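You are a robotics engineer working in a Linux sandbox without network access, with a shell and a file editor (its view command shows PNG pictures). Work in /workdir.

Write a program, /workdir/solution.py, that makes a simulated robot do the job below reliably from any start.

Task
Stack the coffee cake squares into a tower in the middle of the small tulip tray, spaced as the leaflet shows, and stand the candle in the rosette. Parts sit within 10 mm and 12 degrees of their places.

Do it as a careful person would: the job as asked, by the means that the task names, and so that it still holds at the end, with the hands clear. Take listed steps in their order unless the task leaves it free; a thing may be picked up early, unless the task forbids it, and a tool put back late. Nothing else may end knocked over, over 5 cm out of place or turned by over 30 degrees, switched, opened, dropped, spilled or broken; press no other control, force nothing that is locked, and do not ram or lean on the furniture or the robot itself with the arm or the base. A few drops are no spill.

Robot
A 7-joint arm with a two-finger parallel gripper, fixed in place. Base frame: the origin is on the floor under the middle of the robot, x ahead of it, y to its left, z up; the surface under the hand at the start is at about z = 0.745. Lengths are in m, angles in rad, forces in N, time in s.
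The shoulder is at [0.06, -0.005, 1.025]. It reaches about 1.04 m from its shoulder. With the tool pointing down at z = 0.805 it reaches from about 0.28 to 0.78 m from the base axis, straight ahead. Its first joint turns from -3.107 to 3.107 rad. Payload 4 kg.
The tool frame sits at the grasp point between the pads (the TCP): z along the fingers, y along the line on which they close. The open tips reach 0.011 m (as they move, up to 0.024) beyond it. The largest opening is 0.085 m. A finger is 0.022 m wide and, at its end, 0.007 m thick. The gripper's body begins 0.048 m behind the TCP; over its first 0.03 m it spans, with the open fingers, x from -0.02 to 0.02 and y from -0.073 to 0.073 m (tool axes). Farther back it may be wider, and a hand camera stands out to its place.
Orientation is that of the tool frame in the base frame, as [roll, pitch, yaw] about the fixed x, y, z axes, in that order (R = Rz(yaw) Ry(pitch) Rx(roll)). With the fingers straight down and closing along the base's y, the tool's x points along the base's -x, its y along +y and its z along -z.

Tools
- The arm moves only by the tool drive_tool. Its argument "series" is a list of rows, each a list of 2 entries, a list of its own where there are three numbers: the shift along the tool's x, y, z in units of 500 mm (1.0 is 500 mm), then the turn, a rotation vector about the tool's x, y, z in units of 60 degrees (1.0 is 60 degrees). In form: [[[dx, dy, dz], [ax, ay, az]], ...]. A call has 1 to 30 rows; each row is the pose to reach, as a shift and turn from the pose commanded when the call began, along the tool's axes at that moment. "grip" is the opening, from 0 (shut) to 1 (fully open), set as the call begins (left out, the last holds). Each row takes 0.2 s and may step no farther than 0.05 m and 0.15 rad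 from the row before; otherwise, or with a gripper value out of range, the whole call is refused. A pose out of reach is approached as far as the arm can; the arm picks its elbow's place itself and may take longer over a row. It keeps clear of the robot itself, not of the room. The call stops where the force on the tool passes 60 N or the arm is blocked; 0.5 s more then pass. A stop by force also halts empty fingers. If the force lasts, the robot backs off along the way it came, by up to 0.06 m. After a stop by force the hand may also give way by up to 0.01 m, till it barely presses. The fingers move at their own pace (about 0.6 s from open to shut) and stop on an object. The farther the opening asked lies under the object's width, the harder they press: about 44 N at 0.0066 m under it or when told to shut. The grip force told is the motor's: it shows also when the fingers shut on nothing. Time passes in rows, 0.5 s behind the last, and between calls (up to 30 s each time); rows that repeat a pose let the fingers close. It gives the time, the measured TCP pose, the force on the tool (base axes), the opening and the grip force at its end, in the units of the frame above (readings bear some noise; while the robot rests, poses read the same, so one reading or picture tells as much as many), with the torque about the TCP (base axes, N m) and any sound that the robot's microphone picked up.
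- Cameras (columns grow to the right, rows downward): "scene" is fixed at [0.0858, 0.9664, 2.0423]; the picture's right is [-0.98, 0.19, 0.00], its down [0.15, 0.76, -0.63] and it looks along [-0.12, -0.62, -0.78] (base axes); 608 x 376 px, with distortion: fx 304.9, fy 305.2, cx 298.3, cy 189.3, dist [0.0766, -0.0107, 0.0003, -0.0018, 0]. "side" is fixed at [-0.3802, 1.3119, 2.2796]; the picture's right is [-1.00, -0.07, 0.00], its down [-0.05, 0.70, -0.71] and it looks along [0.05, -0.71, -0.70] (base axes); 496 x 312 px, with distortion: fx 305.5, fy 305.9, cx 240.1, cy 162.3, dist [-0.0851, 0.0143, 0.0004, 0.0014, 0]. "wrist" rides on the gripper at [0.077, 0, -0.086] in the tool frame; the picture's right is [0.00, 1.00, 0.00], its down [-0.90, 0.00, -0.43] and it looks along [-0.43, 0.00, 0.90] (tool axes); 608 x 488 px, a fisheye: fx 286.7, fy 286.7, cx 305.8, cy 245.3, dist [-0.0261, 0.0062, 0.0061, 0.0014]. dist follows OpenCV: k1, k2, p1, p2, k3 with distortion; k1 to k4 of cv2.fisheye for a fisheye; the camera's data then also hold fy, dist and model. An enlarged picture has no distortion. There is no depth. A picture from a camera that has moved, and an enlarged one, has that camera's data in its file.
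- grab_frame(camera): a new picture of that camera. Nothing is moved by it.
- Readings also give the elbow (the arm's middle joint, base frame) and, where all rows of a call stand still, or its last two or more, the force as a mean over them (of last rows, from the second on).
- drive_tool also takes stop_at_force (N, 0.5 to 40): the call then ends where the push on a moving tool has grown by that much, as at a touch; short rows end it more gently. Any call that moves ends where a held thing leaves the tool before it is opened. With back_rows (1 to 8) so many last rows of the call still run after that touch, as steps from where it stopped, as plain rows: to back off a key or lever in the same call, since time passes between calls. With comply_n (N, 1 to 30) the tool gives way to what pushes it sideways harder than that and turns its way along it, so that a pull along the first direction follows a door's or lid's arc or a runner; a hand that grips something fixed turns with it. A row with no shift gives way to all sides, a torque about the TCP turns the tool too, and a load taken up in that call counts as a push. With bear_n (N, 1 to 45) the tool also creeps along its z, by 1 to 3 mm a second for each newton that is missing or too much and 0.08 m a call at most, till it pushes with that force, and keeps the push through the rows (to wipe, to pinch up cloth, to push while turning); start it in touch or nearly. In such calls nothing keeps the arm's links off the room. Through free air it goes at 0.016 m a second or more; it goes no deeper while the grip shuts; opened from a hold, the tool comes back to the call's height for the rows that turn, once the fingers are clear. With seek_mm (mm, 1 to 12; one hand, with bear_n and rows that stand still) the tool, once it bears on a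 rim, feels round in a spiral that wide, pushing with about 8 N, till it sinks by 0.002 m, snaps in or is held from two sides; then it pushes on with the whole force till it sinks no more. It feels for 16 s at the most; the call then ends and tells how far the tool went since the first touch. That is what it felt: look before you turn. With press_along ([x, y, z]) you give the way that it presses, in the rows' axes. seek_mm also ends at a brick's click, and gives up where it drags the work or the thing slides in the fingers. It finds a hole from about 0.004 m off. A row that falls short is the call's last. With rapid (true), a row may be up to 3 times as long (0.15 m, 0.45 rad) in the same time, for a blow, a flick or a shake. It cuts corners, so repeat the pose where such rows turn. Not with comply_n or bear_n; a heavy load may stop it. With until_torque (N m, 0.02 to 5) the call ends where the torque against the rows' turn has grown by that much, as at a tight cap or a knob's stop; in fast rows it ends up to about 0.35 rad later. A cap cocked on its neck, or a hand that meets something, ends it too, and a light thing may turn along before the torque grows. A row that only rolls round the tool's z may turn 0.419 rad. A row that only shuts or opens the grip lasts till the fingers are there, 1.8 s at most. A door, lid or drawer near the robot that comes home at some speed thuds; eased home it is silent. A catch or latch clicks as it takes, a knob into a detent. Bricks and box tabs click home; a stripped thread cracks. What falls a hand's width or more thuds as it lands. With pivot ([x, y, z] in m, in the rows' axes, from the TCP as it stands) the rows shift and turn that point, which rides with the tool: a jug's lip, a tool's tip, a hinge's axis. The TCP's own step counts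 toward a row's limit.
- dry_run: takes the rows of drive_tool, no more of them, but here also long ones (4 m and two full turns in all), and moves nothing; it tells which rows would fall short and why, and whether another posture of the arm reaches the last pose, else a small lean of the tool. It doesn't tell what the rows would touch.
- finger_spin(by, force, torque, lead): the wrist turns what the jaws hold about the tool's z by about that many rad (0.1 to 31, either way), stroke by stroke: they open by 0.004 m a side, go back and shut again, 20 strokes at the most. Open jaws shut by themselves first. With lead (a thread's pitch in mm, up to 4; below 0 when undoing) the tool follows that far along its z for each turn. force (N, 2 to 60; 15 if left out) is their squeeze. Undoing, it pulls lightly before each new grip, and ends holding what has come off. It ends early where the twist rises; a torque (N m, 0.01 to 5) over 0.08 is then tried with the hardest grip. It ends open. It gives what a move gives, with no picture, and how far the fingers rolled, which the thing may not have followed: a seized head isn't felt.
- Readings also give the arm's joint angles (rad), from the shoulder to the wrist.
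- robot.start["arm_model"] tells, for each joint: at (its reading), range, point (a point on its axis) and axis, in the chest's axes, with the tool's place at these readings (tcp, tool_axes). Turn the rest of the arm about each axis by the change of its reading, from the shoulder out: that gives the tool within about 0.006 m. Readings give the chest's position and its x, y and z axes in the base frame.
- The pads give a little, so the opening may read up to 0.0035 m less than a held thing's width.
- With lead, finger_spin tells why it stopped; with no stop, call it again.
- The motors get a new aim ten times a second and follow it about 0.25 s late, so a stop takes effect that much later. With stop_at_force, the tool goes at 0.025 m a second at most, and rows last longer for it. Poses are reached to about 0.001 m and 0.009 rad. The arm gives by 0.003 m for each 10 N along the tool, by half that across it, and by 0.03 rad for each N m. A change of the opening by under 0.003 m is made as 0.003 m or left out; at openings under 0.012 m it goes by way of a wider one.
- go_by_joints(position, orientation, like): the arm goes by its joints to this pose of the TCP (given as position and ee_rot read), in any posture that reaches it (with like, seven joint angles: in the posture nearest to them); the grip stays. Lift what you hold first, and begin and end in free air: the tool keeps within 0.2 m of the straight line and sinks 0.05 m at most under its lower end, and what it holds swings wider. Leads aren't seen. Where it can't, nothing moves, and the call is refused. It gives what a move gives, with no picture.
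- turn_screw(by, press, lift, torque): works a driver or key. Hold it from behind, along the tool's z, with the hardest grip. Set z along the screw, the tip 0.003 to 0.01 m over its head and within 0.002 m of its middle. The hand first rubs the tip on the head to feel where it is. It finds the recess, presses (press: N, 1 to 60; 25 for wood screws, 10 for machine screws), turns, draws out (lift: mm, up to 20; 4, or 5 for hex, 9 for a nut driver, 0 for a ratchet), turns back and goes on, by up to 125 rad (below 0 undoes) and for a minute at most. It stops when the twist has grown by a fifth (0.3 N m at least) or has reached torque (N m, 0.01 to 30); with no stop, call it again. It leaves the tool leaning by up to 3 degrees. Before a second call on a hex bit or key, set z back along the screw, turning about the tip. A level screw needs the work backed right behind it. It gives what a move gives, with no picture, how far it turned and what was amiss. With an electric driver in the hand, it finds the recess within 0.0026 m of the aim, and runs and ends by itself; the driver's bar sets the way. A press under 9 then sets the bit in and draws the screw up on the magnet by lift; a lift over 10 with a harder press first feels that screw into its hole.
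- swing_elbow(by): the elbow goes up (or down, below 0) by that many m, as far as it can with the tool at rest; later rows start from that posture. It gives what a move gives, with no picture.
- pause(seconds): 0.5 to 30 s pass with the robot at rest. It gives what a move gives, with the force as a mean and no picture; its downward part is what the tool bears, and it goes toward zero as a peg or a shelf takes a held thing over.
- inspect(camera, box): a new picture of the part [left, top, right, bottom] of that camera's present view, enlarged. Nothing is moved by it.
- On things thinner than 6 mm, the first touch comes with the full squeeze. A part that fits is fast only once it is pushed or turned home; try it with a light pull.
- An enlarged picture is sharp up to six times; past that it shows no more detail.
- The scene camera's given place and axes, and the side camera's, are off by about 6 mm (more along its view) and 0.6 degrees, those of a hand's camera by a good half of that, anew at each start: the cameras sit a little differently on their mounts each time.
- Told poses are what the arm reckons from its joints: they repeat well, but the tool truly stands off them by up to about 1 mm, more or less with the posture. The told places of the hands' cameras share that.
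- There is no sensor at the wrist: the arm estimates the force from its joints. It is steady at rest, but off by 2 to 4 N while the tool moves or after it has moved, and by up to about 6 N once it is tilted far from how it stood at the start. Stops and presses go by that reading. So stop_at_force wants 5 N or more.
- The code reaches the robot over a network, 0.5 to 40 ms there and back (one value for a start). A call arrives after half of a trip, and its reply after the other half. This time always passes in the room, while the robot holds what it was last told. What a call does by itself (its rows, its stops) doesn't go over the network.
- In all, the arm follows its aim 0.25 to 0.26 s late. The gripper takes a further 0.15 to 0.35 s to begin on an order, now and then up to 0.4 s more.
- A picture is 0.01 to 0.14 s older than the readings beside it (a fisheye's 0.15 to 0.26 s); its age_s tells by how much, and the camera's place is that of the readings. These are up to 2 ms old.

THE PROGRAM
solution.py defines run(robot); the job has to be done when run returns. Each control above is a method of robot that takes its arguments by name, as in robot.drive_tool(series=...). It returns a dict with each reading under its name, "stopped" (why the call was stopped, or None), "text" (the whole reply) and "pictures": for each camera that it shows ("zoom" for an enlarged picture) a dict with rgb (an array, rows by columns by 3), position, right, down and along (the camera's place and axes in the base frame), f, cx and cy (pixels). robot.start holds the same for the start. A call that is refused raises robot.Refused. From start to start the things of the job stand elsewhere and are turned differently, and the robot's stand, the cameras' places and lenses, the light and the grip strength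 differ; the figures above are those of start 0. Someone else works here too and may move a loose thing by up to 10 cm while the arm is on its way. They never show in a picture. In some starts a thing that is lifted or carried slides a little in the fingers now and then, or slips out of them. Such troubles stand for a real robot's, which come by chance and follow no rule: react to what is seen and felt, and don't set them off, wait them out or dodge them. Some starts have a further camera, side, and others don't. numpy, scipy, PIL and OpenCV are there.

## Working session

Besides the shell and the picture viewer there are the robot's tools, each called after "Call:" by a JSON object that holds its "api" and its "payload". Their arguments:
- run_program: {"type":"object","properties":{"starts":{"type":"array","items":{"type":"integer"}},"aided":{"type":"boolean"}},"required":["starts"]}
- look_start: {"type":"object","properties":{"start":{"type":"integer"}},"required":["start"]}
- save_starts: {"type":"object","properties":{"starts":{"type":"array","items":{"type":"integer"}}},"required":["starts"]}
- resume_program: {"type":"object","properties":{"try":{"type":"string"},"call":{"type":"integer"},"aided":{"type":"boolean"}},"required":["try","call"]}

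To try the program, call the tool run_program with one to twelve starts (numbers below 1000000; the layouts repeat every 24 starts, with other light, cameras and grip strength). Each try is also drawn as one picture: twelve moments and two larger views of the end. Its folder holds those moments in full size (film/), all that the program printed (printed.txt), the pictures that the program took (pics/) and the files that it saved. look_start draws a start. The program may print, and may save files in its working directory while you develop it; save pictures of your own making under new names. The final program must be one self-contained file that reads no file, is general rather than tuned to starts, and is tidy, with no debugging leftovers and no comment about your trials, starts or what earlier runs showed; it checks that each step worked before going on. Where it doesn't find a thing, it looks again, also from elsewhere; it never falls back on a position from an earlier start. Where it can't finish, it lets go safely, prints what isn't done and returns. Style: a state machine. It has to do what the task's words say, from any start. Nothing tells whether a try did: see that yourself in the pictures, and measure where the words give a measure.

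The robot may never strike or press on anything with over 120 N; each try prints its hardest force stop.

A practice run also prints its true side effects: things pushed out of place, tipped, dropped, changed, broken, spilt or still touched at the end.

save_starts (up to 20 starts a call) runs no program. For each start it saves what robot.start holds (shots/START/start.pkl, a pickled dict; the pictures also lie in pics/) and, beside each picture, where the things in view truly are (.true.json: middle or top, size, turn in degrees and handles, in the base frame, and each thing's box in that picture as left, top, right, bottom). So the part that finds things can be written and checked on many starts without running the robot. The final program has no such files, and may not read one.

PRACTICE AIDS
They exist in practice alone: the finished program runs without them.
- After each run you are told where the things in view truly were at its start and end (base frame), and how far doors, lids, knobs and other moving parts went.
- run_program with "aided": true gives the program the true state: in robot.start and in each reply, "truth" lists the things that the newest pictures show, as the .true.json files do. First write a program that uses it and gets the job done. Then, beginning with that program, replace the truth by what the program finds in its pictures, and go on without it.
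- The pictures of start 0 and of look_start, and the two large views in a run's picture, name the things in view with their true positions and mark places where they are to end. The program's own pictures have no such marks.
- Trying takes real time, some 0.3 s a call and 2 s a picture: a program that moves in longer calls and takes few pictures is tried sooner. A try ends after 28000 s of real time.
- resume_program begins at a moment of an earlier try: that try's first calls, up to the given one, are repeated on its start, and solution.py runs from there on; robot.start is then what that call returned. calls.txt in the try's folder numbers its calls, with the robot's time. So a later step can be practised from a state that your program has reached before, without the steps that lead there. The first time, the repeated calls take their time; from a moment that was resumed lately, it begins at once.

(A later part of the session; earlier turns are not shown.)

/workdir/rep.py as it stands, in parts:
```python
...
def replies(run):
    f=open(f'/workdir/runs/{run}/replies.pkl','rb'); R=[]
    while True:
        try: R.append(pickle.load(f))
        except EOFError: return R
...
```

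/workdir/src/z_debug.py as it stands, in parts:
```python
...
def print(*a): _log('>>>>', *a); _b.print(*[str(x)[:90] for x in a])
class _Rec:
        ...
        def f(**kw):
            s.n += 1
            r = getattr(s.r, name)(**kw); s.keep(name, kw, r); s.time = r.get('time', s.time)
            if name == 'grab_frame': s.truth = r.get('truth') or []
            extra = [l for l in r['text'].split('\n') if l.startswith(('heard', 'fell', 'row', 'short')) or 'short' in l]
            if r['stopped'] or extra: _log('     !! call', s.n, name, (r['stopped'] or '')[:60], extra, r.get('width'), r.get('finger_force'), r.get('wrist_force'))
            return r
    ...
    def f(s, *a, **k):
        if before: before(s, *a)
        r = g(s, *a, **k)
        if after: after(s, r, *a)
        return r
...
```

Call:
{"api": "run_program", "payload": {"starts": [13,16,17,18,19,20], "aided": true}}

```text
start 13: the program ran to its end; ended at 658 s after 480 calls; force stops 0; side effects: none; picture: runs/027_start13/film.png
truly, at the start (base frame, m): small tulip tray middle [0.58, -0.06, 0.761], turned -90.0 degrees; chocolate-topped cake square middle [0.655, -0.284, 0.773], turned -88.0 degrees; white-iced cake square middle [0.495, -0.366, 0.773], turned -94.0 degrees; white-iced cake square middle [0.655, 0.164, 0.773], turned -91.0 degrees; white-iced cake square middle [0.495, -0.284, 0.773], turned -83.0 degrees; chocolate-topped cake square middle [0.575, -0.366, 0.773], turned -84.0 degrees; chocolate-topped cake square middle [0.735, -0.284, 0.773], turned -85.0 degrees; white-iced cake square middle [0.495, 0.164, 0.773], turned -91.0 degrees; chocolate-topped cake square middle [0.575, 0.246, 0.773], turned -90.0 degrees; chocolate-topped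 cake square middle [0.655, -0.366, 0.773], turned -88.0 degrees; coffee-iced cake square middle [0.575, 0.164, 0.773], turned -96.0 degrees; coffee-iced cake square middle [0.495, 0.246, 0.773], turned -89.0 degrees; coffee-iced cake square middle [0.735, 0.246, 0.773], turned -93.0 degrees; coffee-iced cake square middle [0.575, -0.284, 0.773], turned -85.0 degrees; rosette cake square middle [0.646, 0.271, 0.78], turned -136.0 degrees; candle board middle [0.615, -0.325, 0.759], turned -90.0 degrees
truly, at the end (base frame, m): small tulip tray middle [0.58, -0.06, 0.761], turned -90.0 degrees; chocolate-topped cake square middle [0.644, -0.124, 0.767], turned -90.0 degrees; white-iced cake square middle [0.646, -0.059, 0.767], turned -179.0 degrees; white-iced cake square middle [0.578, -0.125, 0.767], turned -90.0 degrees; white-iced cake square middle [0.514, -0.058, 0.767], turned -180.0 degrees; chocolate-topped cake square middle [0.514, -0.124, 0.767], turned -90.0 degrees; chocolate-topped cake square middle [0.516, 0.004, 0.767], turned -90.0 degrees; white-iced cake square middle [0.579, 0.006, 0.767], turned -90.0 degrees; chocolate-topped cake square middle [0.579, -0.06, 0.767], turned -90.0 degrees; chocolate-topped cake square middle [0.644, 0.005, 0.767], turned -91.0 degrees; coffee-iced cake square middle [0.61, -0.092, 0.803], turned -90.0 degrees; coffee-iced cake square middle [0.547, -0.091, 0.803], turned -90.0 degrees; coffee-iced cake square middle [0.547, -0.028, 0.803], turned 1.0 degrees; coffee-iced cake square middle [0.613, -0.027, 0.803], turned -179.0 degrees; rosette cake square middle [0.577, -0.06, 0.846], turned 180.0 degrees; birthday candle middle [0.58, -0.057, 0.896], turned -173.0 degrees
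approach: the chocolate square is not where it was expected
Done: the tower stands and the candle is in the rosette.

start 16: the program ran to its end; ended at 637 s after 482 calls; force stops 0; side effects: none; picture: runs/027_start16/film.png
truly, at the start (base frame, m): small tulip tray middle [0.58, -0.06, 0.761], turned -90.0 degrees; chocolate-topped cake square middle [0.655, -0.284, 0.773], turned -88.0 degrees; white-iced cake square middle [0.513, -0.444, 0.763], turned -21.0 degrees; white-iced cake square middle [0.655, 0.164, 0.773], turned -91.0 degrees; white-iced cake square middle [0.495, -0.284, 0.773], turned -83.0 degrees; chocolate-topped cake square middle [0.575, -0.366, 0.773], turned -84.0 degrees; chocolate-topped cake square middle [0.735, -0.284, 0.773], turned -85.0 degrees; white-iced cake square middle [0.495, 0.164, 0.773], turned -91.0 degrees; chocolate-topped cake square middle [0.575, 0.246, 0.773], turned -90.0 degrees; chocolate-topped cake square middle [0.655, -0.366, 0.773], turned -88.0 degrees; coffee-iced cake square middle [0.566, 0.16, 0.773], turned 51.0 degrees; coffee-iced cake square middle [0.495, 0.246, 0.773], turned -89.0 degrees; coffee-iced cake square middle [0.735, 0.246, 0.773], turned -93.0 degrees; coffee-iced cake square middle [0.575, -0.284, 0.773], turned -85.0 degrees; rosette cake square middle [0.641, 0.265, 0.78], turned 101.0 degrees; birthday candle middle [0.735, -0.366, 0.798], turned -90.0 degrees
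truly, at the end (base frame, m): small tulip tray middle [0.58, -0.06, 0.761], turned -90.0 degrees; chocolate-topped cake square middle [0.643, -0.125, 0.767], turned -90.0 degrees; white-iced cake square middle [0.644, -0.058, 0.767], turned -90.0 degrees; white-iced cake square middle [0.579, -0.127, 0.767], turned -91.0 degrees; white-iced cake square middle [0.513, -0.059, 0.767], turned -180.0 degrees; chocolate-topped cake square middle [0.515, -0.124, 0.767], turned -90.0 degrees; chocolate-topped cake square middle [0.514, 0.004, 0.767], turned 89.0 degrees; white-iced cake square middle [0.579, 0.006, 0.767], turned -90.0 degrees; chocolate-topped cake square middle [0.579, -0.06, 0.767], turned -91.0 degrees; chocolate-topped cake square middle [0.644, 0.004, 0.767], turned -90.0 degrees; coffee-iced cake square middle [0.547, -0.092, 0.803], turned 0.0 degrees; coffee-iced cake square middle [0.61, -0.092, 0.803], turned -90.0 degrees; coffee-iced cake square middle [0.549, -0.026, 0.803], turned -90.0 degrees; coffee-iced cake square middle [0.612, -0.026, 0.803], turned -180.0 degrees; rosette cake square middle [0.579, -0.062, 0.846], turned 90.0 degrees; birthday candle middle [0.579, -0.062, 0.897], turned 113.0 degrees
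Done: the tower stands and the candle is in the rosette.

start 17: the program ran to its end; ended at 684 s after 504 calls; force stops 0; side effects: none; picture: runs/027_start17/film.png
truly, at the start (base frame, m): small tulip tray middle [0.584, 0.027, 0.761], turned -88.0 degrees; chocolate-topped cake square middle [0.647, -0.195, 0.773], turned -88.0 degrees; white-iced cake square middle [0.488, -0.278, 0.773], turned -93.0 degrees; white-iced cake square middle [0.653, 0.27, 0.773], turned -88.0 degrees; white-iced cake square middle [0.487, -0.196, 0.773], turned -83.0 degrees; chocolate-topped cake square middle [0.568, -0.278, 0.773], turned -84.0 degrees; chocolate-topped cake square middle [0.727, -0.195, 0.773], turned -85.0 degrees; white-iced cake square middle [0.493, 0.262, 0.773], turned -89.0 degrees; chocolate-topped cake square middle [0.569, 0.348, 0.773], turned -87.0 degrees; chocolate-topped cake square middle [0.648, -0.277, 0.773], turned -87.0 degrees; coffee-iced cake square middle [0.573, 0.266, 0.773], turned -93.0 degrees; coffee-iced cake square middle [0.489, 0.344, 0.773], turned -86.0 degrees; coffee-iced cake square middle [0.729, 0.355, 0.773], turned -90.0 degrees; coffee-iced cake square middle [0.567, -0.196, 0.773], turned -84.0 degrees; rosette cake square middle [0.649, 0.352, 0.78], turned -93.0 degrees; birthday candle middle [0.728, -0.277, 0.798], turned -90.0 degrees
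truly, at the end (base frame, m): small tulip tray middle [0.584, 0.027, 0.761], turned -88.0 degrees; chocolate-topped cake square middle [0.583, 0.026, 0.767], turned -88.0 degrees; white-iced cake square middle [0.651, 0.028, 0.767], turned 2.0 degrees; white-iced cake square middle [0.585, -0.039, 0.767], turned -88.0 degrees; white-iced cake square middle [0.519, 0.024, 0.767], turned 3.0 degrees; chocolate-topped cake square middle [0.647, 0.093, 0.767], turned 2.0 degrees; chocolate-topped cake square middle [0.517, 0.088, 0.767], turned 2.0 degrees; white-iced cake square middle [0.58, 0.092, 0.767], turned -87.0 degrees; chocolate-topped cake square middle [0.522, -0.041, 0.767], turned -88.0 degrees; chocolate-topped cake square middle [0.65, -0.035, 0.767], turned -88.0 degrees; coffee-iced cake square middle [0.553, -0.006, 0.803], turned -87.0 degrees; coffee-iced cake square middle [0.616, 0.059, 0.803], turned 2.0 degrees; coffee-iced cake square middle [0.549, 0.058, 0.803], turned -177.0 degrees; coffee-iced cake square middle [0.616, -0.003, 0.803], turned -88.0 degrees; rosette cake square middle [0.583, 0.026, 0.846], turned -87.0 degrees; birthday candle middle [0.58, 0.027, 0.896], turned 133.0 degrees
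lower: the tray has moved
lower: the arm was stopped (stopped in row 3: the force on the tool changed by as much as 
Done: the tower stands and the candle is in the rosette.

start 18: the program ran to its end; ended at 608 s after 462 calls; force stops 0; side effects: none; picture: runs/027_start18/film.png
truly, at the start (base frame, m): small tulip tray middle [0.58, 0.04, 0.761], turned -90.0 degrees; chocolate-topped cake square middle [0.655, -0.184, 0.773], turned -88.0 degrees; white-iced cake square middle [0.497, -0.281, 0.773], turned 156.0 degrees; white-iced cake square middle [0.654, 0.264, 0.773], turned -91.0 degrees; white-iced cake square middle [0.495, -0.184, 0.773], turned -83.0 degrees; chocolate-topped cake square middle [0.575, -0.266, 0.773], turned -84.0 degrees; chocolate-topped cake square middle [0.735, -0.184, 0.773], turned -85.0 degrees; white-iced cake square middle [0.494, 0.265, 0.773], turned -92.0 degrees; chocolate-topped cake square middle [0.574, 0.347, 0.773], turned -91.0 degrees; chocolate-topped cake square middle [0.655, -0.266, 0.773], turned -88.0 degrees; coffee-iced cake square middle [0.574, 0.265, 0.773], turned -97.0 degrees; coffee-iced cake square middle [0.494, 0.347, 0.773], turned -90.0 degrees; coffee-iced cake square middle [0.734, 0.345, 0.773], turned -94.0 degrees; coffee-iced cake square middle [0.575, -0.184, 0.773], turned -85.0 degrees; rosette cake square middle [0.654, 0.346, 0.78], turned -97.0 degrees; birthday candle middle [0.735, -0.266, 0.798], turned -90.0 degrees
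truly, at the end (base frame, m): small tulip tray middle [0.58, 0.04, 0.761], turned -90.0 degrees; chocolate-topped cake square middle [0.579, 0.04, 0.767], turned -90.0 degrees; white-iced cake square middle [0.578, -0.026, 0.767], turned 180.0 degrees; white-iced cake square middle [0.579, 0.106, 0.767], turned -90.0 degrees; white-iced cake square middle [0.641, 0.039, 0.767], turned -90.0 degrees; chocolate-topped cake square middle [0.514, -0.023, 0.767], turned -90.0 degrees; chocolate-topped cake square middle [0.515, 0.104, 0.767], turned 0.0 degrees; white-iced cake square middle [0.514, 0.039, 0.767], turned -1.0 degrees; chocolate-topped cake square middle [0.643, 0.104, 0.767], turned -90.0 degrees; chocolate-topped cake square middle [0.642, -0.024, 0.767], turned -90.0 degrees; coffee-iced cake square middle [0.546, 0.008, 0.803], turned -90.0 degrees; coffee-iced cake square middle [0.613, 0.07, 0.803], turned 0.0 degrees; coffee-iced cake square middle [0.546, 0.07, 0.803], turned 0.0 degrees; coffee-iced cake square middle [0.61, 0.007, 0.803], turned -90.0 degrees; rosette cake square middle [0.579, 0.039, 0.846], turned -89.0 degrees; birthday candle middle [0.579, 0.039, 0.897], turned 149.0 degrees
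Done: the tower stands and the candle is in the rosette.

start 19: the program ran to its end; ended at 657 s after 489 calls; force stops 0; side effects: none; picture: runs/027_start19/film.png
truly, at the start (base frame, m): small tulip tray middle [0.59, -0.063, 0.761], turned -89.0 degrees; chocolate-topped cake square middle [0.655, -0.284, 0.773], turned -88.0 degrees; white-iced cake square middle [0.495, -0.366, 0.773], turned -94.0 degrees; white-iced cake square middle [0.655, 0.164, 0.773], turned -91.0 degrees; white-iced cake square middle [0.495, -0.284, 0.773], turned -83.0 degrees; chocolate-topped cake square middle [0.575, -0.366, 0.773], turned -84.0 degrees; chocolate-topped cake square middle [0.735, -0.284, 0.773], turned -85.0 degrees; white-iced cake square middle [0.495, 0.164, 0.773], turned -92.0 degrees; chocolate-topped cake square middle [0.575, 0.246, 0.773], turned -90.0 degrees; chocolate-topped cake square middle [0.655, -0.366, 0.773], turned -88.0 degrees; coffee-iced cake square middle [0.575, 0.164, 0.773], turned -96.0 degrees; coffee-iced cake square middle [0.495, 0.246, 0.773], turned -89.0 degrees; coffee-iced cake square middle [0.735, 0.246, 0.773], turned -93.0 degrees; coffee-iced cake square middle [0.575, -0.284, 0.773], turned -85.0 degrees; rosette cake square middle [0.655, 0.246, 0.78], turned -96.0 degrees; birthday candle middle [0.735, -0.366, 0.798], turned -90.0 degrees
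truly, at the end (base frame, m): small tulip tray middle [0.59, -0.063, 0.761], turned -89.0 degrees; chocolate-topped cake square middle [0.655, -0.126, 0.767], turned -90.0 degrees; white-iced cake square middle [0.656, -0.06, 0.767], turned -179.0 degrees; white-iced cake square middle [0.59, -0.129, 0.767], turned -89.0 degrees; white-iced cake square middle [0.524, -0.062, 0.767], turned -179.0 degrees; chocolate-topped cake square middle [0.527, -0.128, 0.767], turned -90.0 degrees; chocolate-topped cake square middle [0.524, 0.0, 0.767], turned -179.0 degrees; white-iced cake square middle [0.589, 0.004, 0.767], turned -89.0 degrees; chocolate-topped cake square middle [0.59, -0.063, 0.767], turned -89.0 degrees; chocolate-topped cake square middle [0.653, 0.002, 0.767], turned -89.0 degrees; coffee-iced cake square middle [0.622, -0.094, 0.803], turned -90.0 degrees; coffee-iced cake square middle [0.558, -0.094, 0.803], turned -89.0 degrees; coffee-iced cake square middle [0.556, -0.031, 0.803], turned -179.0 degrees; coffee-iced cake square middle [0.621, -0.029, 0.803], turned -180.0 degrees; rosette cake square middle [0.589, -0.063, 0.846], turned -89.0 degrees; birthday candle middle [0.59, -0.062, 0.897], turned 127.0 degrees
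approach: the chocolate square is not where it was expected
Done: the tower stands and the candle is in the rosette.

start 20: the program ran to its end; ended at 4503 s after 2271 calls; force stops 0; side effects: none; picture: runs/027_start20/film.png
truly, at the start (base frame, m): small tulip tray middle [0.598, -0.065, 0.761], turned -91.0 degrees; chocolate-topped cake square middle [0.655, -0.284, 0.773], turned -88.0 degrees; white-iced cake square middle [0.495, -0.366, 0.773], turned -94.0 degrees; white-iced cake square middle [0.655, 0.164, 0.773], turned -91.0 degrees; white-iced cake square middle [0.495, -0.284, 0.773], turned -83.0 degrees; chocolate-topped cake square middle [0.575, -0.366, 0.773], turned -84.0 degrees; chocolate-topped cake square middle [0.735, -0.284, 0.773], turned -85.0 degrees; white-iced cake square middle [0.495, 0.164, 0.773], turned -92.0 degrees; chocolate-topped cake square middle [0.575, 0.246, 0.773], turned -90.0 degrees; chocolate-topped cake square middle [0.655, -0.366, 0.773], turned -88.0 degrees; coffee-iced cake square middle [0.575, 0.164, 0.773], turned -96.0 degrees; coffee-iced cake square middle [0.495, 0.246, 0.773], turned -89.0 degrees; coffee-iced cake square middle [0.735, 0.246, 0.773], turned -93.0 degrees; coffee-iced cake square middle [0.575, -0.284, 0.773], turned -85.0 degrees; rosette cake square middle [0.655, 0.246, 0.78], turned -96.0 degrees; birthday candle middle [0.735, -0.366, 0.798], turned -90.0 degrees
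truly, at the end (base frame, m): small tulip tray middle [0.598, -0.065, 0.761], turned -91.0 degrees; chocolate-topped cake square middle [0.655, -0.284, 0.773], turned -88.0 degrees; white-iced cake square middle [0.495, -0.366, 0.773], turned -94.0 degrees; white-iced cake square middle [0.655, 0.164, 0.773], turned -91.0 degrees; white-iced cake square middle [0.495, -0.284, 0.773], turned -83.0 degrees; chocolate-topped cake square middle [0.575, -0.367, 0.773], turned -84.0 degrees; chocolate-topped cake square middle [0.735, -0.284, 0.773], turned -85.0 degrees; white-iced cake square middle [0.495, 0.164, 0.773], turned -92.0 degrees; chocolate-topped cake square middle [0.595, -0.064, 0.767], turned -91.0 degrees; chocolate-topped cake square middle [0.655, -0.366, 0.773], turned -88.0 degrees; coffee-iced cake square middle [0.575, 0.164, 0.773], turned -96.0 degrees; coffee-iced cake square middle [0.495, 0.246, 0.773], turned -89.0 degrees; coffee-iced cake square middle [0.735, 0.246, 0.773], turned -93.0 degrees; coffee-iced cake square middle [0.575, -0.284, 0.773], turned -85.0 degrees; rosette cake square middle [0.655, 0.246, 0.78], turned -96.0 degrees; birthday candle middle [0.735, -0.366, 0.798], turned -90.0 degrees
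check: the chocolate square is not where it was expected
lower: the arm was stopped (stopped in row 3: the force on the tool changed by as much as 
lower: the arm was stopped (stopped in row 3: the force on the tool changed by as much as 
lower: the arm was stopped (stopped in row 3: the force on the tool changed by as much as 
lower: the arm was stopped (stopped in row 3: the force on the tool changed by as much as 
lower: the arm was stopped (stopped in row 3: the force on the tool changed by as much as 
lower: the arm was stopped (stopped in row 3: the force on the tool changed by as much as 
lower: the arm was stopped (stopped in row 3: the force on the tool changed by as much as 
lower: the arm was stopped (stopped in row 3: the force on the tool changed by as much as 
lower: the arm was stopped (stopped in row 3: the force on the tool changed by as much as 
lower: the arm was stopped (stopped in row 3: the force on the tool changed by as much as 
lower: the arm was stopped (stopped in row 3: the force on the tool changed by as much as 
lower: the arm was stopped (stopped in row 3: the force on the tool changed by as much as 
lower: the arm was stopped (stopped in row 3: the force on the tool changed by as much as 
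lower: the arm was stopped (stopped in row 3: the force on the tool changed by as much as 
lower: the arm was stopped (stopped in row 3: the force on the tool changed by as much as 
lower: the arm was stopped (stopped in row 3: the force on the tool changed by as much as 
lower: the arm was stopped (stopped in row 3: the force on the tool changed by as much as 
lower: the arm was stopped (stopped in row 3: the force on the tool changed by as much as 
lower: the arm was stopped (stopped in row 3: the force on the tool changed by as much as 
lower: the arm was stopped (stopped in row 3: the force on the tool changed by as much as 
lower: the arm was stopped (stopped in row 3: the force on the tool changed by as much as 
lower: the arm was stopped (stopped in row 3: the force on the tool changed by as much as 
Not done: chocolate in layer 1, chocolate in layer 1, chocolate in layer 1, chocolate in l
```

```bash
cd /workdir && head -150 runs/027_start20/out.txt | cut -c1-220
```

```text
[0 0s] start
[1 8s] find_tray
   tray tray [598 -66 745] y-2 t0 err [ 0.1 -0.8  0.5] y-1 (true tilt 0) mount [ 1.9 -1.4 -0.3  3.3  1.7 -0. ]
[14 30s] search [ 640.  -335.8  745. ]
      choco [ 737 -285  770] y5 t0 err [ 1.7 -1.4 -2.7] y-0 (true tilt 0)
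      choco [ 655 -367  771] y2 t0 err [-0.1 -1.1 -2.3] y-0 (true tilt 0)
      choco [ 656 -284  771] y2 t0 err [ 0.7 -0.4 -2.4] y-0 (true tilt 0)
      white [ 494 -365  772] y-4 t0 err [-0.9  0.6 -1. ] y-0 (true tilt 0)
      white [ 495 -283  771] y6 t0 err [-0.4  1.1 -2. ] y-1 (true tilt 0)
      choco [ 575 -366  771] y5 t0 err [-0.4 -0.2 -2.2] y-1 (true tilt 0)
      coffe [ 575 -284  771] y5 t0 err [ 0.1  0.2 -1.7] y-0 (true tilt 0)
      candl [ 736 -368  810] y5 t1 err [ 0.9 -2.  -0.3] y5 (true tilt 0)
   missing {'chocolate': 1, 'white': 2, 'coffee': 3, 'rosette': 1}
[23 45s] search [640.  204.2 745. ]
      white [655 163 770] y-1 t0 err [-0.1 -0.7 -2.6] y-0 (true tilt 0)
      coffe [736 245 771] y-4 t0 err [ 1.1 -0.7 -1.9] y-1 (true tilt 0)
      white [494 165 771] y-2 t0 err [-1.3  0.8 -2.2] y0 (true tilt 0)
      choco [575 247 771] y-0 t0 err [ 0.1  0.8 -2.5] y-0 (true tilt 0)
      coffe [495 247 771] y-0 t0 err [-0.4  1.4 -1.9] y-1 (true tilt 0)
   missing {'coffee': 1, 'rosette': 1}
[32 64s] search [640.  -65.8 745. ]
   tray tray [598 -65 745] y-2 t0 err [-0.2 -0.3  0.5] y-1 (true tilt 0)
   missing {'coffee': 1, 'rosette': 1}
[42 81s] search [420.  -65.8 745. ]
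   tray tray [599 -67 745] y-2 t0 err [ 1.2 -2.   0.5] y-1 (true tilt 0)
   missing {'coffee': 1, 'rosette': 1}
[52 98s] search [ 420.  -335.8  745. ]
      white [ 495 -367  772] y-5 t0 err [ 0.4 -1.1 -1.2] y-1 (true tilt 0)
      coffe [ 577 -285  772] y4 t0 err [ 1.6 -1.2 -0.6] y-1 (true tilt 0)
      white [ 496 -284  772] y6 t0 err [ 1.2 -0.  -1.4] y-1 (true tilt 0)
      choco [ 576 -368  771] y5 t0 err [ 1.  -1.7 -1.7] y-1 (true tilt 0)
   missing {'coffee': 1, 'rosette': 1}
[61 114s] search [420.  204.2 745. ]
      coffe [496 245 772] y0 t0 err [ 0.9 -0.6 -0.8] y-1 (true tilt 0)
      white [495 163 772] y-2 t0 err [ 0.1 -1.  -1. ] y-0 (true tilt 0)
      choco [576 245 771] y-0 t0 err [ 1.2 -0.9 -1.7] y-0 (true tilt 0)
      coffe [575 162 772] y-6 t0 err [ 0.5 -1.6 -0.6] y-0 (true tilt 0)
   missing {'rosette': 1}
[69 130s] search [640.  384.2 745. ]
      coffe [494 247 773] y0 t0 err [-1.1  0.5 -0.4] y-1 (true tilt 0)
      choco [574 245 771] y-1 t0 err [-0.9 -0.7 -2.3] y-1 (true tilt 0)
      coffe [735 244 772] y-3 t0 err [-0.  -2.  -0.7] y-0 (true tilt 0)
   missing {'rosette': 1}
[78 146s] search [ 640.  -515.8  745. ]
      candl [ 737 -368  810] y5 t1 err [ 2.3 -1.6  0.3] y5 (true tilt 0)
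      white [ 495 -365  770] y-4 t0 err [ 0.3  0.5 -2.5] y-0 (true tilt 0)
      choco [ 576 -366  770] y5 t0 err [ 1.  -0.3 -2.9] y-1 (true tilt 0)
      choco [ 657 -367  770] y3 t0 err [ 1.5 -1.1 -2.5] y1 (true tilt 0)
   missing {'rosette': 1}
[87 164s] search [ 640.  -335.8  745. ]
      candl [ 735 -368  810] y5 t2 err [ 0.7 -1.8  0.1] y5 (true tilt 0)
      coffe [ 575 -284  772] y4 t0 err [ 0.1  0.3 -1. ] y-1 (true tilt 0)
      white [ 495 -283  772] y5 t0 err [-0.2  1.2 -1.3] y-2 (true tilt 0)
      choco [ 656 -284  771] y2 t0 err [ 0.6 -0.5 -2.1] y-0 (true tilt 0)
      choco [ 655 -367  771] y2 t0 err [-0.1 -1.2 -2. ] y0 (true tilt 0)
      white [ 494 -365  773] y-4 t0 err [-0.7  0.5 -0.5] y0 (true tilt 0)
      choco [ 736 -285  771] y5 t0 err [ 1.3 -1.4 -2.1] y-0 (true tilt 0)
      choco [ 575 -366  771] y5 t0 err [-0.5 -0.2 -1.9] y-1 (true tilt 0)
   missing {'rosette': 1}
[97 180s] search [640.  204.2 745. ]
      coffe [495 247 771] y-0 t0 err [-0.4  1.5 -1.7] y-1 (true tilt 0)
      coffe [574 164 771] y-6 t0 err [-1.   0.3 -1.8] y-0 (true tilt 0)
      coffe [736 245 771] y-4 t0 err [ 1.1 -0.6 -1.8] y-1 (true tilt 0)
      white [494 165 771] y-2 t0 err [-1.4  1.  -1.9] y0 (true tilt 0)
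      choco [575 247 771] y-0 t0 err [ 0.   1.  -2.3] y-0 (true tilt 0)
      white [655 163 771] y-1 t0 err [-0.2 -0.6 -2.2] y-0 (true tilt 0)
   missing {'rosette': 1}
[108 201s] search [640.  -65.8 745. ]
   tray tray [598 -65 745] y-2 t0 err [-0.1 -0.2  0.5] y-1 (true tilt 0)
   missing {'rosette': 1}
[117 219s] search [420.  -65.8 745. ]
   tray tray [599 -67 745] y-2 t0 err [ 1.1 -2.   0.5] y-1 (true tilt 0)
   missing {'rosette': 1}
[126 237s] search [ 420.  -335.8  745. ]
      white [ 495 -367  772] y-4 t0 err [ 0.1 -0.7 -1.3] y0 (true tilt 0)
      coffe [ 577 -285  772] y5 t0 err [ 1.6 -0.9 -1.1] y-0 (true tilt 0)
      white [ 496 -284  772] y7 t0 err [ 0.5  0.3 -1.1] y0 (true tilt 0)
      choco [ 576 -367  772] y5 t0 err [ 0.5 -1.  -1.2] y-1 (true tilt 0)
   missing {'rosette': 1}
[136 256s] search [420.  204.2 745. ]
      coffe [496 245 771] y0 t0 err [ 1.1 -0.6 -1.5] y-1 (true tilt 0)
      coffe [576 162 772] y-6 t0 err [ 0.8 -1.9 -1. ] y-0 (true tilt 0)
      white [495 163 772] y-2 t0 err [ 0.3 -1.3 -1.5] y-0 (true tilt 0)
      choco [577 245 771] y-1 t0 err [ 1.7 -1.1 -2.4] y-1 (true tilt 0)
   missing {'rosette': 1}
[145 274s] search [640.  384.2 745. ]
      coffe [494 246 772] y0 t0 err [-1.   0.3 -0.8] y-1 (true tilt 0)
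      coffe [735 244 772] y-4 t0 err [ 0.2 -2.  -0.9] y-1 (true tilt 0)
      choco [574 245 771] y-1 t0 err [-0.6 -0.7 -2.2] y-1 (true tilt 0)
   missing {'rosette': 1}
[156 292s] search [ 640.  -515.8  745. ]
      candl [ 736 -368  811] y5 t2 err [ 1.6 -1.8  1.3] y5 (true tilt 0)
      choco [ 576 -366  771] y5 t0 err [ 0.8 -0.4 -2.2] y-1 (true tilt 0)
      white [ 495 -366  771] y-4 t0 err [ 0.4  0.4 -1.9] y-0 (true tilt 0)
      choco [ 656 -367  771] y3 t0 err [ 1.3 -1.3 -1.9] y1 (true tilt 0)
   missing {'rosette': 1}
MOVE 0 0 ('choco [574 245 771] y-1 t0 err [-0.6 -0.7 -2.2] y-1 (true tilt 0)', 'grasp', [-0.02, 0.0, 0.0], 0.062, 'drop', [-0.03, -0.0, -0.0], np.float64(0.02))
[166 312s] approach
     seen choco [575 246 771] y-1 t0 err [ 0.1 -0.4 -1.7] y-1 (true tilt 0) c0.79 s1.00 n48
     seen choco [575 246 772] y-1 t0 err [ 0.3 -0.3 -1. ] y-1 (true tilt 0) c0.68 s0.94 n48
     seen choco [575 246 772] y-1 t0 err [-0.1 -0.3 -1. ] y-1 (true tilt 0) c0.73 s0.98 n48
[174 326s] grip
     fingers True 0.0449 1.4
[180 333s] carry
[181 336s] lower
     held choco [599 -68 827] y-3 t0 err [ 0.2  0.1 -0.9] y-1 (true tilt 0) in hand [-0.   0.4 20.6] c0.65 s0.97 n36 0.0449 1.4
     tray c0.00 s0.99 n94 [-1.   1.2  1.7]
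     held choco [600 -67 776] y-1 t0 err [ 0.8 -0.7 -1. ] y-0 (true tilt 0) in hand [ 0.7  0.5 20.2] c0.80 s0.90 n37 0.0449 1.3
     tray c0.00 s0.98 n61 [-0.9  0.5  0.9]
[187 342s] release
     fingers True 0.0529 0.0
[193 349s] check
     tray c0.00 s0.99 n105 [-1.   0.9  0.6]
     last evidence c0.13 s0.98 n48
>>>> check: the chocolate square is not where it was expected
[194 349s] search [599.5 -66.7 768.1]
   tray tray [598 -66 745] y-2 t0 err [ 0.2 -0.7  0.5] y-1 (true tilt 0)
   missing {'chocolate': 1, 'rosette': 1}
[204 368s] search [640. -67. 745.]
   tray tray [598 -65 745] y-2 t0 err [ 0.  -0.2  0.5] y-1 (true tilt 0)
   missing {'chocolate': 1, 'rosette': 1}
[212 384s] search [420. -67. 745.]
   tray tray [599 -67 745] y-2 t0 err [ 1.1 -1.9  0.5] y-1 (true tilt 0)
   missing {'chocolate': 1, 'rosette': 1}
[221 403s] search [640. 203. 745.]
      coffe [495 248 771] y0 t0 err [-0.2  1.6 -1.9] y-1 (true tilt 0)
      coffe [736 245 771] y-4 t0 err [ 1.1 -0.6 -1.7] y-1 (true tilt 0)
      coffe [574 164 771] y-6 t0 err [-0.9  0.5 -1.9] y-0 (true tilt 0)
      white [494 165 770] y-2 t0 err [-1.2  0.9 -3. ] y0 (true tilt 0)
      white [655 164 770] y-1 t0 err [-0.1 -0.5 -2.5] y-0 (true tilt 0)
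   missing {'chocolate': 1, 'rosette': 1}
[232 422s] search [ 640. -337.  745.]
      candl [ 735 -368  810] y5 t1 err [ 0.8 -1.7  0.2] y5 (true tilt 0)
      white [ 495 -283  771] y5 t0 err [-0.4  1.  -2.2] y-2 (true tilt 0)
      coffe [ 575 -284  771] y5 t0 err [ 0.3  0.3 -1.9] y-0 (true tilt 0)
      choco [ 655 -367  771] y2 t0 err [ 0.2 -1.  -2.1] y0 (true tilt 0)
      white [ 494 -366  771] y-4 t0 err [-1.   0.3 -1.7] y0 (true tilt 0)
      choco [ 737 -285  770] y5 t0 err [ 1.6 -1.2 -2.8] y-0 (true tilt 0)
      choco [ 656 -284  770] y2 t0 err [ 0.8 -0.3 -2.8] y-0 (true tilt 0)
      choco [ 575 -366  770] y5 t0 err [-0.3 -0.3 -2.6] y-1 (true tilt 0)
   missing {'chocolate': 1, 'rosette': 1}
[241 442s] search [420. 203. 745.]
      coffe [496 245 771] y0 t0 err [ 1.3 -0.6 -2. ] y-1 (true tilt 0)
      coffe [576 162 772] y-6 t0 err [ 0.9 -1.9 -1.3] y-0 (true tilt 0)
      white [495 163 771] y-2 t0 err [ 0.4 -1.3 -1.6] y-0 (true tilt 0)
   missing {'chocolate': 1, 'rosette': 1}
[251 462s] search [ 420. -337.  745.]
      white [ 495 -367  772] y-4 t0 err [ 0.5 -1.  -1.5] y-0 (true tilt 0)
      coffe [ 577 -285  772] y5 t0 err [ 1.8 -1.2 -1. ] y-0 (true tilt 0)
      white [ 496 -284  771] y6 t0 err [ 1.3 -0.  -2.1] y-1 (true tilt 0)
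```

```bash
cd /workdir && grep -n -B12 -A32 ">>>>" runs/027_start17/out.txt | cut -c1-200 | head -150
```

```text
78-[115 160s] approach
79-     seen choco [ 569 -277  773] y6 t0 err [0.6 0.7 0.1] y0 (true tilt 0) c0.93 s1.00 n48
80-     seen choco [ 569 -277  773] y6 t0 err [0.6 0.7 0. ] y-0 (true tilt 0) c0.92 s0.98 n48
81-     seen choco [ 569 -277  773] y6 t0 err [0.8 0.6 0.4] y0 (true tilt 0) c0.95 s0.97 n48
82-[123 169s] grip
83-     fingers True 0.0448 1.7
84-[129 176s] carry
85-[131 180s] lower
86-     held choco [646  94 827] y2 t1 err [1.1 1.  0.2] y-1 (true tilt 0) in hand [ 0.  -0.5 19.9] c0.90 s0.97 n36 0.0448 2.0
87-     tray c0.00 s1.00 n80 [ 0.5 -0.1  0.9]
88-     held choco [645  93 775] y3 t1 err [1.5 0.3 0.8] y-0 (true tilt 0) in hand [ 0.3  0.  19.9] c0.95 s0.95 n37 0.0448 1.8
89-     last evidence c0.00 s0.94 n50
90:>>>> lower: the tray has moved
91-[134 183s] search [584.3  26.9 745. ]
92-     held choco [566   3 949] y-39 t3 err [-0.1 -0.8 -0. ] y0 (true tilt 3) in hand [-0.4 -0.2 20.2] c0.81 s0.98 n37 0.0448 2.0
93-     held choco [607   6 910] y-43 t4 err [ 1.  -0.5  0.2] y-0 (true tilt 3) in hand [-0.2 -0.1 20. ] c0.83 s0.91 n37 0.0448 1.9
94-     held choco [604  50 949] y-41 t3 err [0.5 1.1 0.5] y-0 (true tilt 3) in hand [-0.4 -0.2 20.1] c0.88 s1.00 n36 0.0448 1.7
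95-     held choco [562  48 910] y45 t3 err [-0.8  0.3  0.2] y-0 (true tilt 3) in hand [-0.3 -0.1 20. ] c0.72 s1.00 n37 0.0448 1.7
96-   tray tray [584  27 745] y2 t0 err [ 0.5 -0.   0.5] y0 (true tilt 0)
97-      choco [583  26 764] y3 t0 err [-0.2  0.2 -3. ] y1 (true tilt 0)
98-      choco [522 -42 766] y3 t0 err [-0.2 -0.6 -0.9] y1 (true tilt 0)
99-      choco [651 -35 766] y2 t0 err [ 0.7 -0.2 -0.7] y0 (true tilt 0)
100-   missing {}
101-[144 203s] carry
102-[146 207s] lower
103-     held choco [646  93 826] y3 t0 err [-0.5  1.   0.3] y1 (true tilt 0) in hand [-0.7 -0.2 20. ] c0.84 s0.94 n36 0.0448 2.4
104-     tray c0.00 s1.00 n73 [-1.1  0.6  1.4]
105-     held choco [645  94 775] y2 t0 err [-0.6  0.8  0.7] y0 (true tilt 0) in hand [-0.2  0.2 20.2] c0.96 s1.00 n38 0.0448 1.9
106-     tray c0.00 s0.64 n52 [-0.7  1.1 -4.6]
107-[150 211s] release
108-     fingers True 0.0525 0.1
109-[156 217s] check
110-     tray c0.00 s0.99 n78 [-0.9  0.9  1.9]
111-     seen choco [646  93 767] y3 t0 err [-1.1  0.4  0.3] y1 (true tilt 0) c0.86 s0.99 n48 misfit 0.04
112-MOVE 4 4 ('choco [ 728 -195  772] y5 t0 err [ 0.9  0.2 -1.1] y0 (true tilt 0)', 'grasp', [-1.48, 0.0, 0.0], 0.062, 'drop', [0.04, 0.0, -0.0], np.float64(0.18))
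113-[157 217s] approach
114-     seen choco [ 728 -196  773] y5 t0 err [ 0.6 -1.3 -0.2] y0 (true tilt 0) c0.90 s1.00 n48
115-     seen choco [ 728 -197  774] y5 t0 err [ 0.6 -1.5  0.7] y0 (true tilt 0) c0.95 s1.00 n48
116-     seen choco [ 728 -196  773] y5 t0 err [ 0.6 -1.5  0.4] y0 (true tilt 0) c0.94 s0.97 n48
117-[164 229s] grip
118-     fingers True 0.0444 2.3
119-[170 236s] carry
120-[171 240s] lower
121-     held choco [518  87 828] y3 t1 err [1.6 0.4 0.6] y1 (true tilt 0) in hand [-0.2  0.  21.1] c0.87 s0.92 n36 0.0444 2.1
122-     tray c0.00 s1.00 n60 [ 0.7 -0.5 -2.8]
--
346-[462 605s] grip
347-     fingers True 0.01 19.7
348-[468 612s] carry
349-[470 618s] lower
350-     held candl [584  26 977] y-30 t1 err [2.2 0.7 1.6] y-11 (true tilt 2) in hand [-0.7  0.  11.6] c0.66 s0.88 n30 0.01 19.3
351-     tray c0.00 s1.00 n136 [-0.2  0.9  0.1]
352-     seen roset [583  27 837] y3 t0 err [ 0.4  0.8 -1.5] y-0 (true tilt 0) c0.92 s1.00 n50
353-     held candl [584  27 928] y-30 t0 err [2.8 0.6 1.4] y-11 (true tilt 1) in hand [-0.2  0.1 11.8] c0.60 s0.93 n30 0.01 19.7
354-     tray c0.00 s1.00 n105 [0.2 0.7 0.9]
355-     seen roset [584  27 838] y3 t1 err [ 1.   0.7 -1.2] y-0 (true tilt 0) c0.89 s0.88 n49
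356-     !! call 474 drive_tool stopped in row 3: the force on the tool changed by as much a [] 0.01 19.5 [1.9, 0.5, 1.0]
357-     last evidence c0.89 s0.88 n49
358:>>>> lower: the arm was stopped (stopped in row 3: the force on the tool changed by as much as was asked; the commanded pose now lies on the row's line, as far along as the tool got)
359-[474 623s] search [588.4  28.6 921. ]
360-     held candl [566  50 953] y6 t21 err [-2.   1.1  3.1] y-7 (true tilt 22) in hand [ 0.3 -0.2 11. ] c0.91 s0.73 n32 0.01 19.2
361-     held candl [609  52 959] y10 t20 err [1.7 2.1 3.9] y-7 (true tilt 22) in hand [ 0.6  0.3 10.5] c0.38 s0.88 n32 0.01 19.8
362-     held candl [611   9 952] y8 t19 err [ 0.7 -1.1  3.1] y-8 (true tilt 22) in hand [-0.2 -0.1 11.2] c0.54 s0.97 n30 0.01 19.2
363-     held candl [570   4 960] y12 t19 err [-0.9 -2.2  3.5] y-8 (true tilt 22) in hand [ 0.5 -0.4 10.6] c0.42 s0.88 n30 0.01 20.1
364-   tray tray [584  27 745] y3 t0 err [ 0.4 -0.   0.5] y1 (true tilt 0)
365-      roset [583  26 837] y2 t0 err [-0.5  0.  -2.5] y-1 (true tilt 0)
366-      coffe [617  -4 803] y2 t0 err [ 0.8 -1.  -0.1] y-0 (true tilt 0)
367-      coffe [616  59 802] y2 t0 err [ 0.  -0.4 -0.9] y-0 (true tilt 0)
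368-      coffe [552  -7 802] y3 t0 err [-0.7 -1.2 -0.8] y1 (true tilt 0)
369-      coffe [548  57 802] y4 t0 err [-1.  -0.6 -0.9] y1 (true tilt 0)
370-      choco [651 -35 766] y2 t0 err [ 1.  -0.4 -1.4] y0 (true tilt 0)
371-      white [585 -40 766] y3 t0 err [ 0.5 -0.7 -0.6] y1 (true tilt 0)
372-      white [652  28 766] y2 t0 err [ 0.9  0.1 -1. ] y-0 (true tilt 0)
373-      choco [516  88 765] y2 t0 err [-0.6  0.2 -1.6] y0 (true tilt 0)
374-      choco [583  26 765] y2 t0 err [-0.4  0.3 -1.6] y0 (true tilt 0)
375-      choco [522 -42 766] y3 t0 err [-0.3 -0.8 -1.2] y1 (true tilt 0)
376-      white [518  23 766] y4 t0 err [-0.8 -0.7 -1.4] y1 (true tilt 0)
377-      white [580  92 765] y3 t0 err [-0.   0.5 -2.4] y-0 (true tilt 0)
378-      choco [647  93 765] y3 t0 err [-0.2  0.2 -1.7] y1 (true tilt 0)
379-   missing {}
380-[483 642s] carry
381-[484 648s] lower
382-     held candl [582  26 975] y30 t1 err [ 4.  -0.8  2.1] y-13 (true tilt 2) in hand [ 1.  -0.2 12.1] c0.61 s0.84 n32 0.01 19.7
383-     tray c0.00 s0.99 n121 [ 1. -0.  0.]
384-     seen roset [584  26 837] y4 t0 err [ 0.9  0.2 -1.7] y1 (true tilt 0) c0.92 s0.97 n45
385-     held candl [584  26 928] y30 t0 err [ 3.2 -0.7  2.1] y-13 (true tilt 3) in hand [ 1.1 -0.1 11.9] c0.58 s0.84 n32 0.01 19.7
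386-     tray c0.00 s1.00 n95 [ 0.9  0.1 -0.6]
387-     seen roset [584  26 838] y3 t1 err [ 1.4  0.  -0.8] y0 (true tilt 0) c0.88 s0.97 n46
388-[489 654s] release
389-     fingers True 0.0241 0.1
390-[494 659s] check
--
400-      coffe [616  59 802] y2 t0 err [ 0.1 -0.2 -0.7] y-0 (true tilt 0)
401-      white [586 -40 766] y3 t0 err [ 0.6 -1.  -1.2] y1 (true tilt 0)
402-      white [652  28 765] y2 t0 err [ 0.9  0.  -1.7] y0 (true tilt 0)
403-      choco [522 -42 766] y3 t0 err [-0.4 -0.8 -1.2] y1 (true tilt 0)
404-      white [518  23 766] y3 t0 err [-0.9 -0.8 -1.4] y-0 (true tilt 0)
405-      choco [651 -36 765] y3 t0 err [ 0.8 -0.6 -1.7] y1 (true tilt 0)
406-      choco [516  88 766] y3 t0 err [-0.8  0.1 -1. ] y1 (true tilt 0)
407-      choco [583  26 765] y2 t0 err [-0.3  0.2 -1.6] y0 (true tilt 0)
408-      choco [647  93 766] y3 t0 err [ 0.1  0.1 -1.5] y1 (true tilt 0)
409-      white [580  92 765] y3 t0 err [ 0.1  0.4 -2.1] y-0 (true tilt 0)
410-   missing {}
411-[503 676s] wind_up
412:>>>> Done: the tower stands and the candle is in the rosette.
413-calls 504 time 683.5 real 904
```

```bash
cd /workdir && ls runs/027_start20/pics | head -20; ls runs/027_start20/pics | wc -l; cat rep.py; cat replay.py; ls runs; ls shots | wc -l; df -h . | tail -1; nproc
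```

```text
000_scene.json
000_scene.png
000_side.json
000_side.png
000_wrist.json
000_wrist.png
005_wrist.json
005_wrist.png
009_wrist.json
009_wrist.png
013_wrist.json
013_wrist.png
015_wrist.json
015_wrist.png
018_wrist.json
018_wrist.png
021_wrist.json
021_wrist.png
024_wrist.json
024_wrist.png
1862
import pickle,sys,numpy as np
def replies(run):
    f=open(f'/workdir/runs/{run}/replies.pkl','rb'); R=[]
    while True:
        try: R.append(pickle.load(f))
        except EOFError: return R
if __name__=='__main__':
    R=replies(sys.argv[1])
    for n in range(int(sys.argv[2]),int(sys.argv[3])+1):
        name,kw,r=R[n]
        print(n,name,{k:(len(v) if k=='series' else v) for k,v in kw.items()},r.get('time'),r.get('position'),r.get('ee_rot'),r.get('width'),r.get('finger_force'),r.get('wrist_force'),(r['stopped'] or '')[:50])
        if len(sys.argv)>4 and name=='drive_tool':
            for row in kw['series']: print('      ',np.round(np.array(row[0])*500,1),np.round(np.array(row[1])*1.047,2))
        if name=='grab_frame' and len(sys.argv)>4: print([(t['name'][:4],t['centre'],t['yaw'],t['tilt']) for t in r.get('truth',[]) if np.linalg.norm(np.array(t['centre'][:2])-R[n-1][2].get('position',[0,0])[:2])<0.1])
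"""replay.py RUN [own]: runs the run's (or the current) program on the recorded replies."""
import sys,os,glob,cv2,numpy as np,types
from rep import replies
class End(BaseException): pass
class Fake:
    class Refused(Exception): pass
    def __init__(s,run,stop=None):
        s.R=replies(run); s.n=0; s.start=s.R[0][2]; s.stop=stop
        s.files=iter(sorted(f for f in glob.glob(f'/workdir/runs/{run}/pics/*_wrist.png') if not f.endswith('/000_wrist.png')))
    def __getattr__(s,name):
        def f(**kw):
            s.n+=1
            if s.n>=len(s.R) or s.R[s.n][0]!=name or (s.stop and s.n>s.stop): raise End(s.n,name)
            r=dict(s.R[s.n][2])
            if name=='grab_frame':
                s.file=next(s.files); r['pictures']={'wrist':dict(r['pictures']['wrist'],rgb=cv2.imread(s.file)[:,:,::-1].copy())}
            return r
        return f
def load(run,own=True):
    os.environ['DBG_OUT']='/tmp/replay.txt'
    src=open(f'/workdir/runs/{run}/solution.py').read() if own else ''.join(open(f).read() for f in sorted(glob.glob('/workdir/src/[a-z]_*.py')))
    m=types.ModuleType('sol'); sys.modules['sol']=m; exec(compile(src,'sol','exec'),m.__dict__); return m
def play(m,run,stop=None):
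    try: m.run(Fake(run,stop))
    except End as e: print('ended',e)
002_start1
004_start0
005_start0
006_start0
007_start0
008_start0
009_start0
010_start0
011_start10
011_start12
011_start14
011_start15
011_start4
011_start7
012_start0
013_start12
013_start15
014_start0
014_start10
014_start12
014_start14
014_start15
014_start16
014_start22
014_start4
014_start7
014_start9
015_start12
016_start12
016_start15
017_start0
018_start0
019_start10
019_start12
019_start15
019_start4
020_start4
021_start4
022_start4
023_start1
023_start12
023_start2
023_start3
023_start5
023_start6
024_start4
025_start3
025_start4
026_start11
026_start13
026_start14
026_start7
026_start8
026_start9
027_start13
027_start16
027_start17
027_start18
027_start19
027_start20
24
/dev/vda        252G  4.3G   77G   6% /
2
```

```bash
cd /workdir && cat sheet.py; cat cls.py; cat ds.py; python - <<'E'
import cv2,glob,numpy as np
fs=sorted(glob.glob('runs/027_start20/pics/*_wrist.png'))
print(len(fs)); print([f.split('/')[-1] for f in fs[:12]])
from rep import replies
R=replies('027_start20')
g=[i for i,r in enumerate(R) if r[0]=='grab_frame']
fs=[f for f in fs if not f.endswith('/000_wrist.png')]
fs=sorted(fs,key=lambda f:int(f.split('/')[-1].split('_')[0]))
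m=dict(zip(g,fs))
sel=[m[k] for k in g if k in (25,26,27,28,29,30,31,32,194,186,168,169,170)][:6]
sel=[m[k] for k in g if 24<=k<=32][:4]+[m[194],m[[k for k in g if k>167][1]]]
print(sel)
ims=[cv2.imread(f) for f in sel]
cv2.imwrite('v/a.png',np.vstack([np.hstack(ims[:3]),np.hstack(ims[3:])]))
E
```

```text
import sys,cv2,numpy as np
def sheet(paths,out,cols=3,scale=1.0,labels=None):
    ims=[cv2.imread(p) if isinstance(p,str) else p for p in paths]
    h=max(i.shape[0] for i in ims); w=max(i.shape[1] for i in ims)
    rows=(len(ims)+cols-1)//cols
    S=np.zeros((rows*h,cols*w,3),np.uint8)
    for k,i in enumerate(ims):
        S[k//cols*h:k//cols*h+i.shape[0],k%cols*w:k%cols*w+i.shape[1]]=i
        l=labels[k] if labels else (paths[k] if isinstance(paths[k],str) else str(k))
        cv2.putText(S,str(l)[-40:],(k%cols*w+5,k//cols*h+18),0,0.55,(0,255,255),2)
    if scale!=1: S=cv2.resize(S,None,fx=scale,fy=scale,interpolation=cv2.INTER_AREA if scale<1 else cv2.INTER_CUBIC)
    cv2.imwrite(out,S)
if __name__=='__main__':
    sheet(sys.argv[4:],sys.argv[1],int(sys.argv[2]),float(sys.argv[3]))
from ds import *
from sheet import sheet
def ramp(x,a,b): return np.clip((x-a)/(b-a),0,1)
def classes(rgb):
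    c=np.log(cv2.GaussianBlur(rgb.astype(np.float32),(0,0),1.3)+4)
    s=c[...,0]-c[...,2]; g=c[...,0]-c[...,1]; red=g-0.33*s; hue=g/np.maximum(s,0.03)
    l=c[...,0]-np.log(np.percentile(rgb[40:300,100:500].mean(2),75)+4)
    return dict(sponge=ramp(red,.02,.07)*ramp(red,.45,.35)*ramp(s,.35,.75)*ramp(l,-.1,-.5),
     choc=ramp(hue,.42,.55)*ramp(hue,1.0,.8)*ramp(l,0,-.6),
     coffee=ramp(s,.6,.78)*ramp(abs(red),.09,.04),
     white=ramp(s,.3,.2)*ramp(red,.03,0)*ramp(red,-.1,-.06)*ramp(l,-1.3,-.9),
     pink=ramp(hue,.7,.9)*ramp(hue,1.4,1.2)*ramp(s,.08,.18)*ramp(s,.7,.5)*ramp(l,-1.2,-.7))
COL=dict(sponge=(0,0,255),choc=(255,80,0),coffee=(0,200,255),white=(150,150,150),pink=(255,0,255))
ims=[]
sel=[('014_start9',0),('014_start16',6),('014_start4',8),('011_start12',40),('011_start14',62),('011_start10',88)]
for r,k in sel:
    p=pic(load(r)[k]); C=classes(p['rgb'])
    ims.append(p['rgb'][...,::-1]); ims.append(np.clip(sum(C[n][...,None]*np.array(COL[n]) for n in C),0,255).astype(np.uint8))
sheet(ims,'v/a.png',4,0.8)
import pickle,glob,cv2,numpy as np,os
def load(run):
    log=pickle.load(open(f'/workdir/runs/{run}/log.pkl','rb'))
    files=sorted(f for f in glob.glob(f'/workdir/runs/{run}/pics/*_wrist.png') if not f.endswith('000_wrist.png'))
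    assert len(files)==len(log),(len(files),len(log))
    for l,f in zip(log,files):
        l['file']=f
    return log
def pic(l):
    p=dict(l['pic']); p['rgb']=cv2.imread(l['file'])[:,:,::-1].copy(); return p
CAL=[f'014_start{s}' for s in (0,4,7,10,12,14,15,9,16,22)]
FULL=['010_start0']+[f'011_start{s}' for s in (4,7,10,12,14,15)]
929
['000_wrist.png', '005_wrist.png', '009_wrist.png', '013_wrist.png', '015_wrist.png', '018_wrist.png', '021_wrist.png', '024_wrist.png', '026_wrist.png', '029_wrist.png', '033_wrist.png', '035_wrist.png']
['runs/027_start20/pics/033_wrist.png', 'runs/027_start20/pics/035_wrist.png', 'runs/027_start20/pics/038_wrist.png', 'runs/027_start20/pics/040_wrist.png', 'runs/027_start20/pics/226_wrist.png', 'runs/027_start20/pics/203_wrist.png']
```

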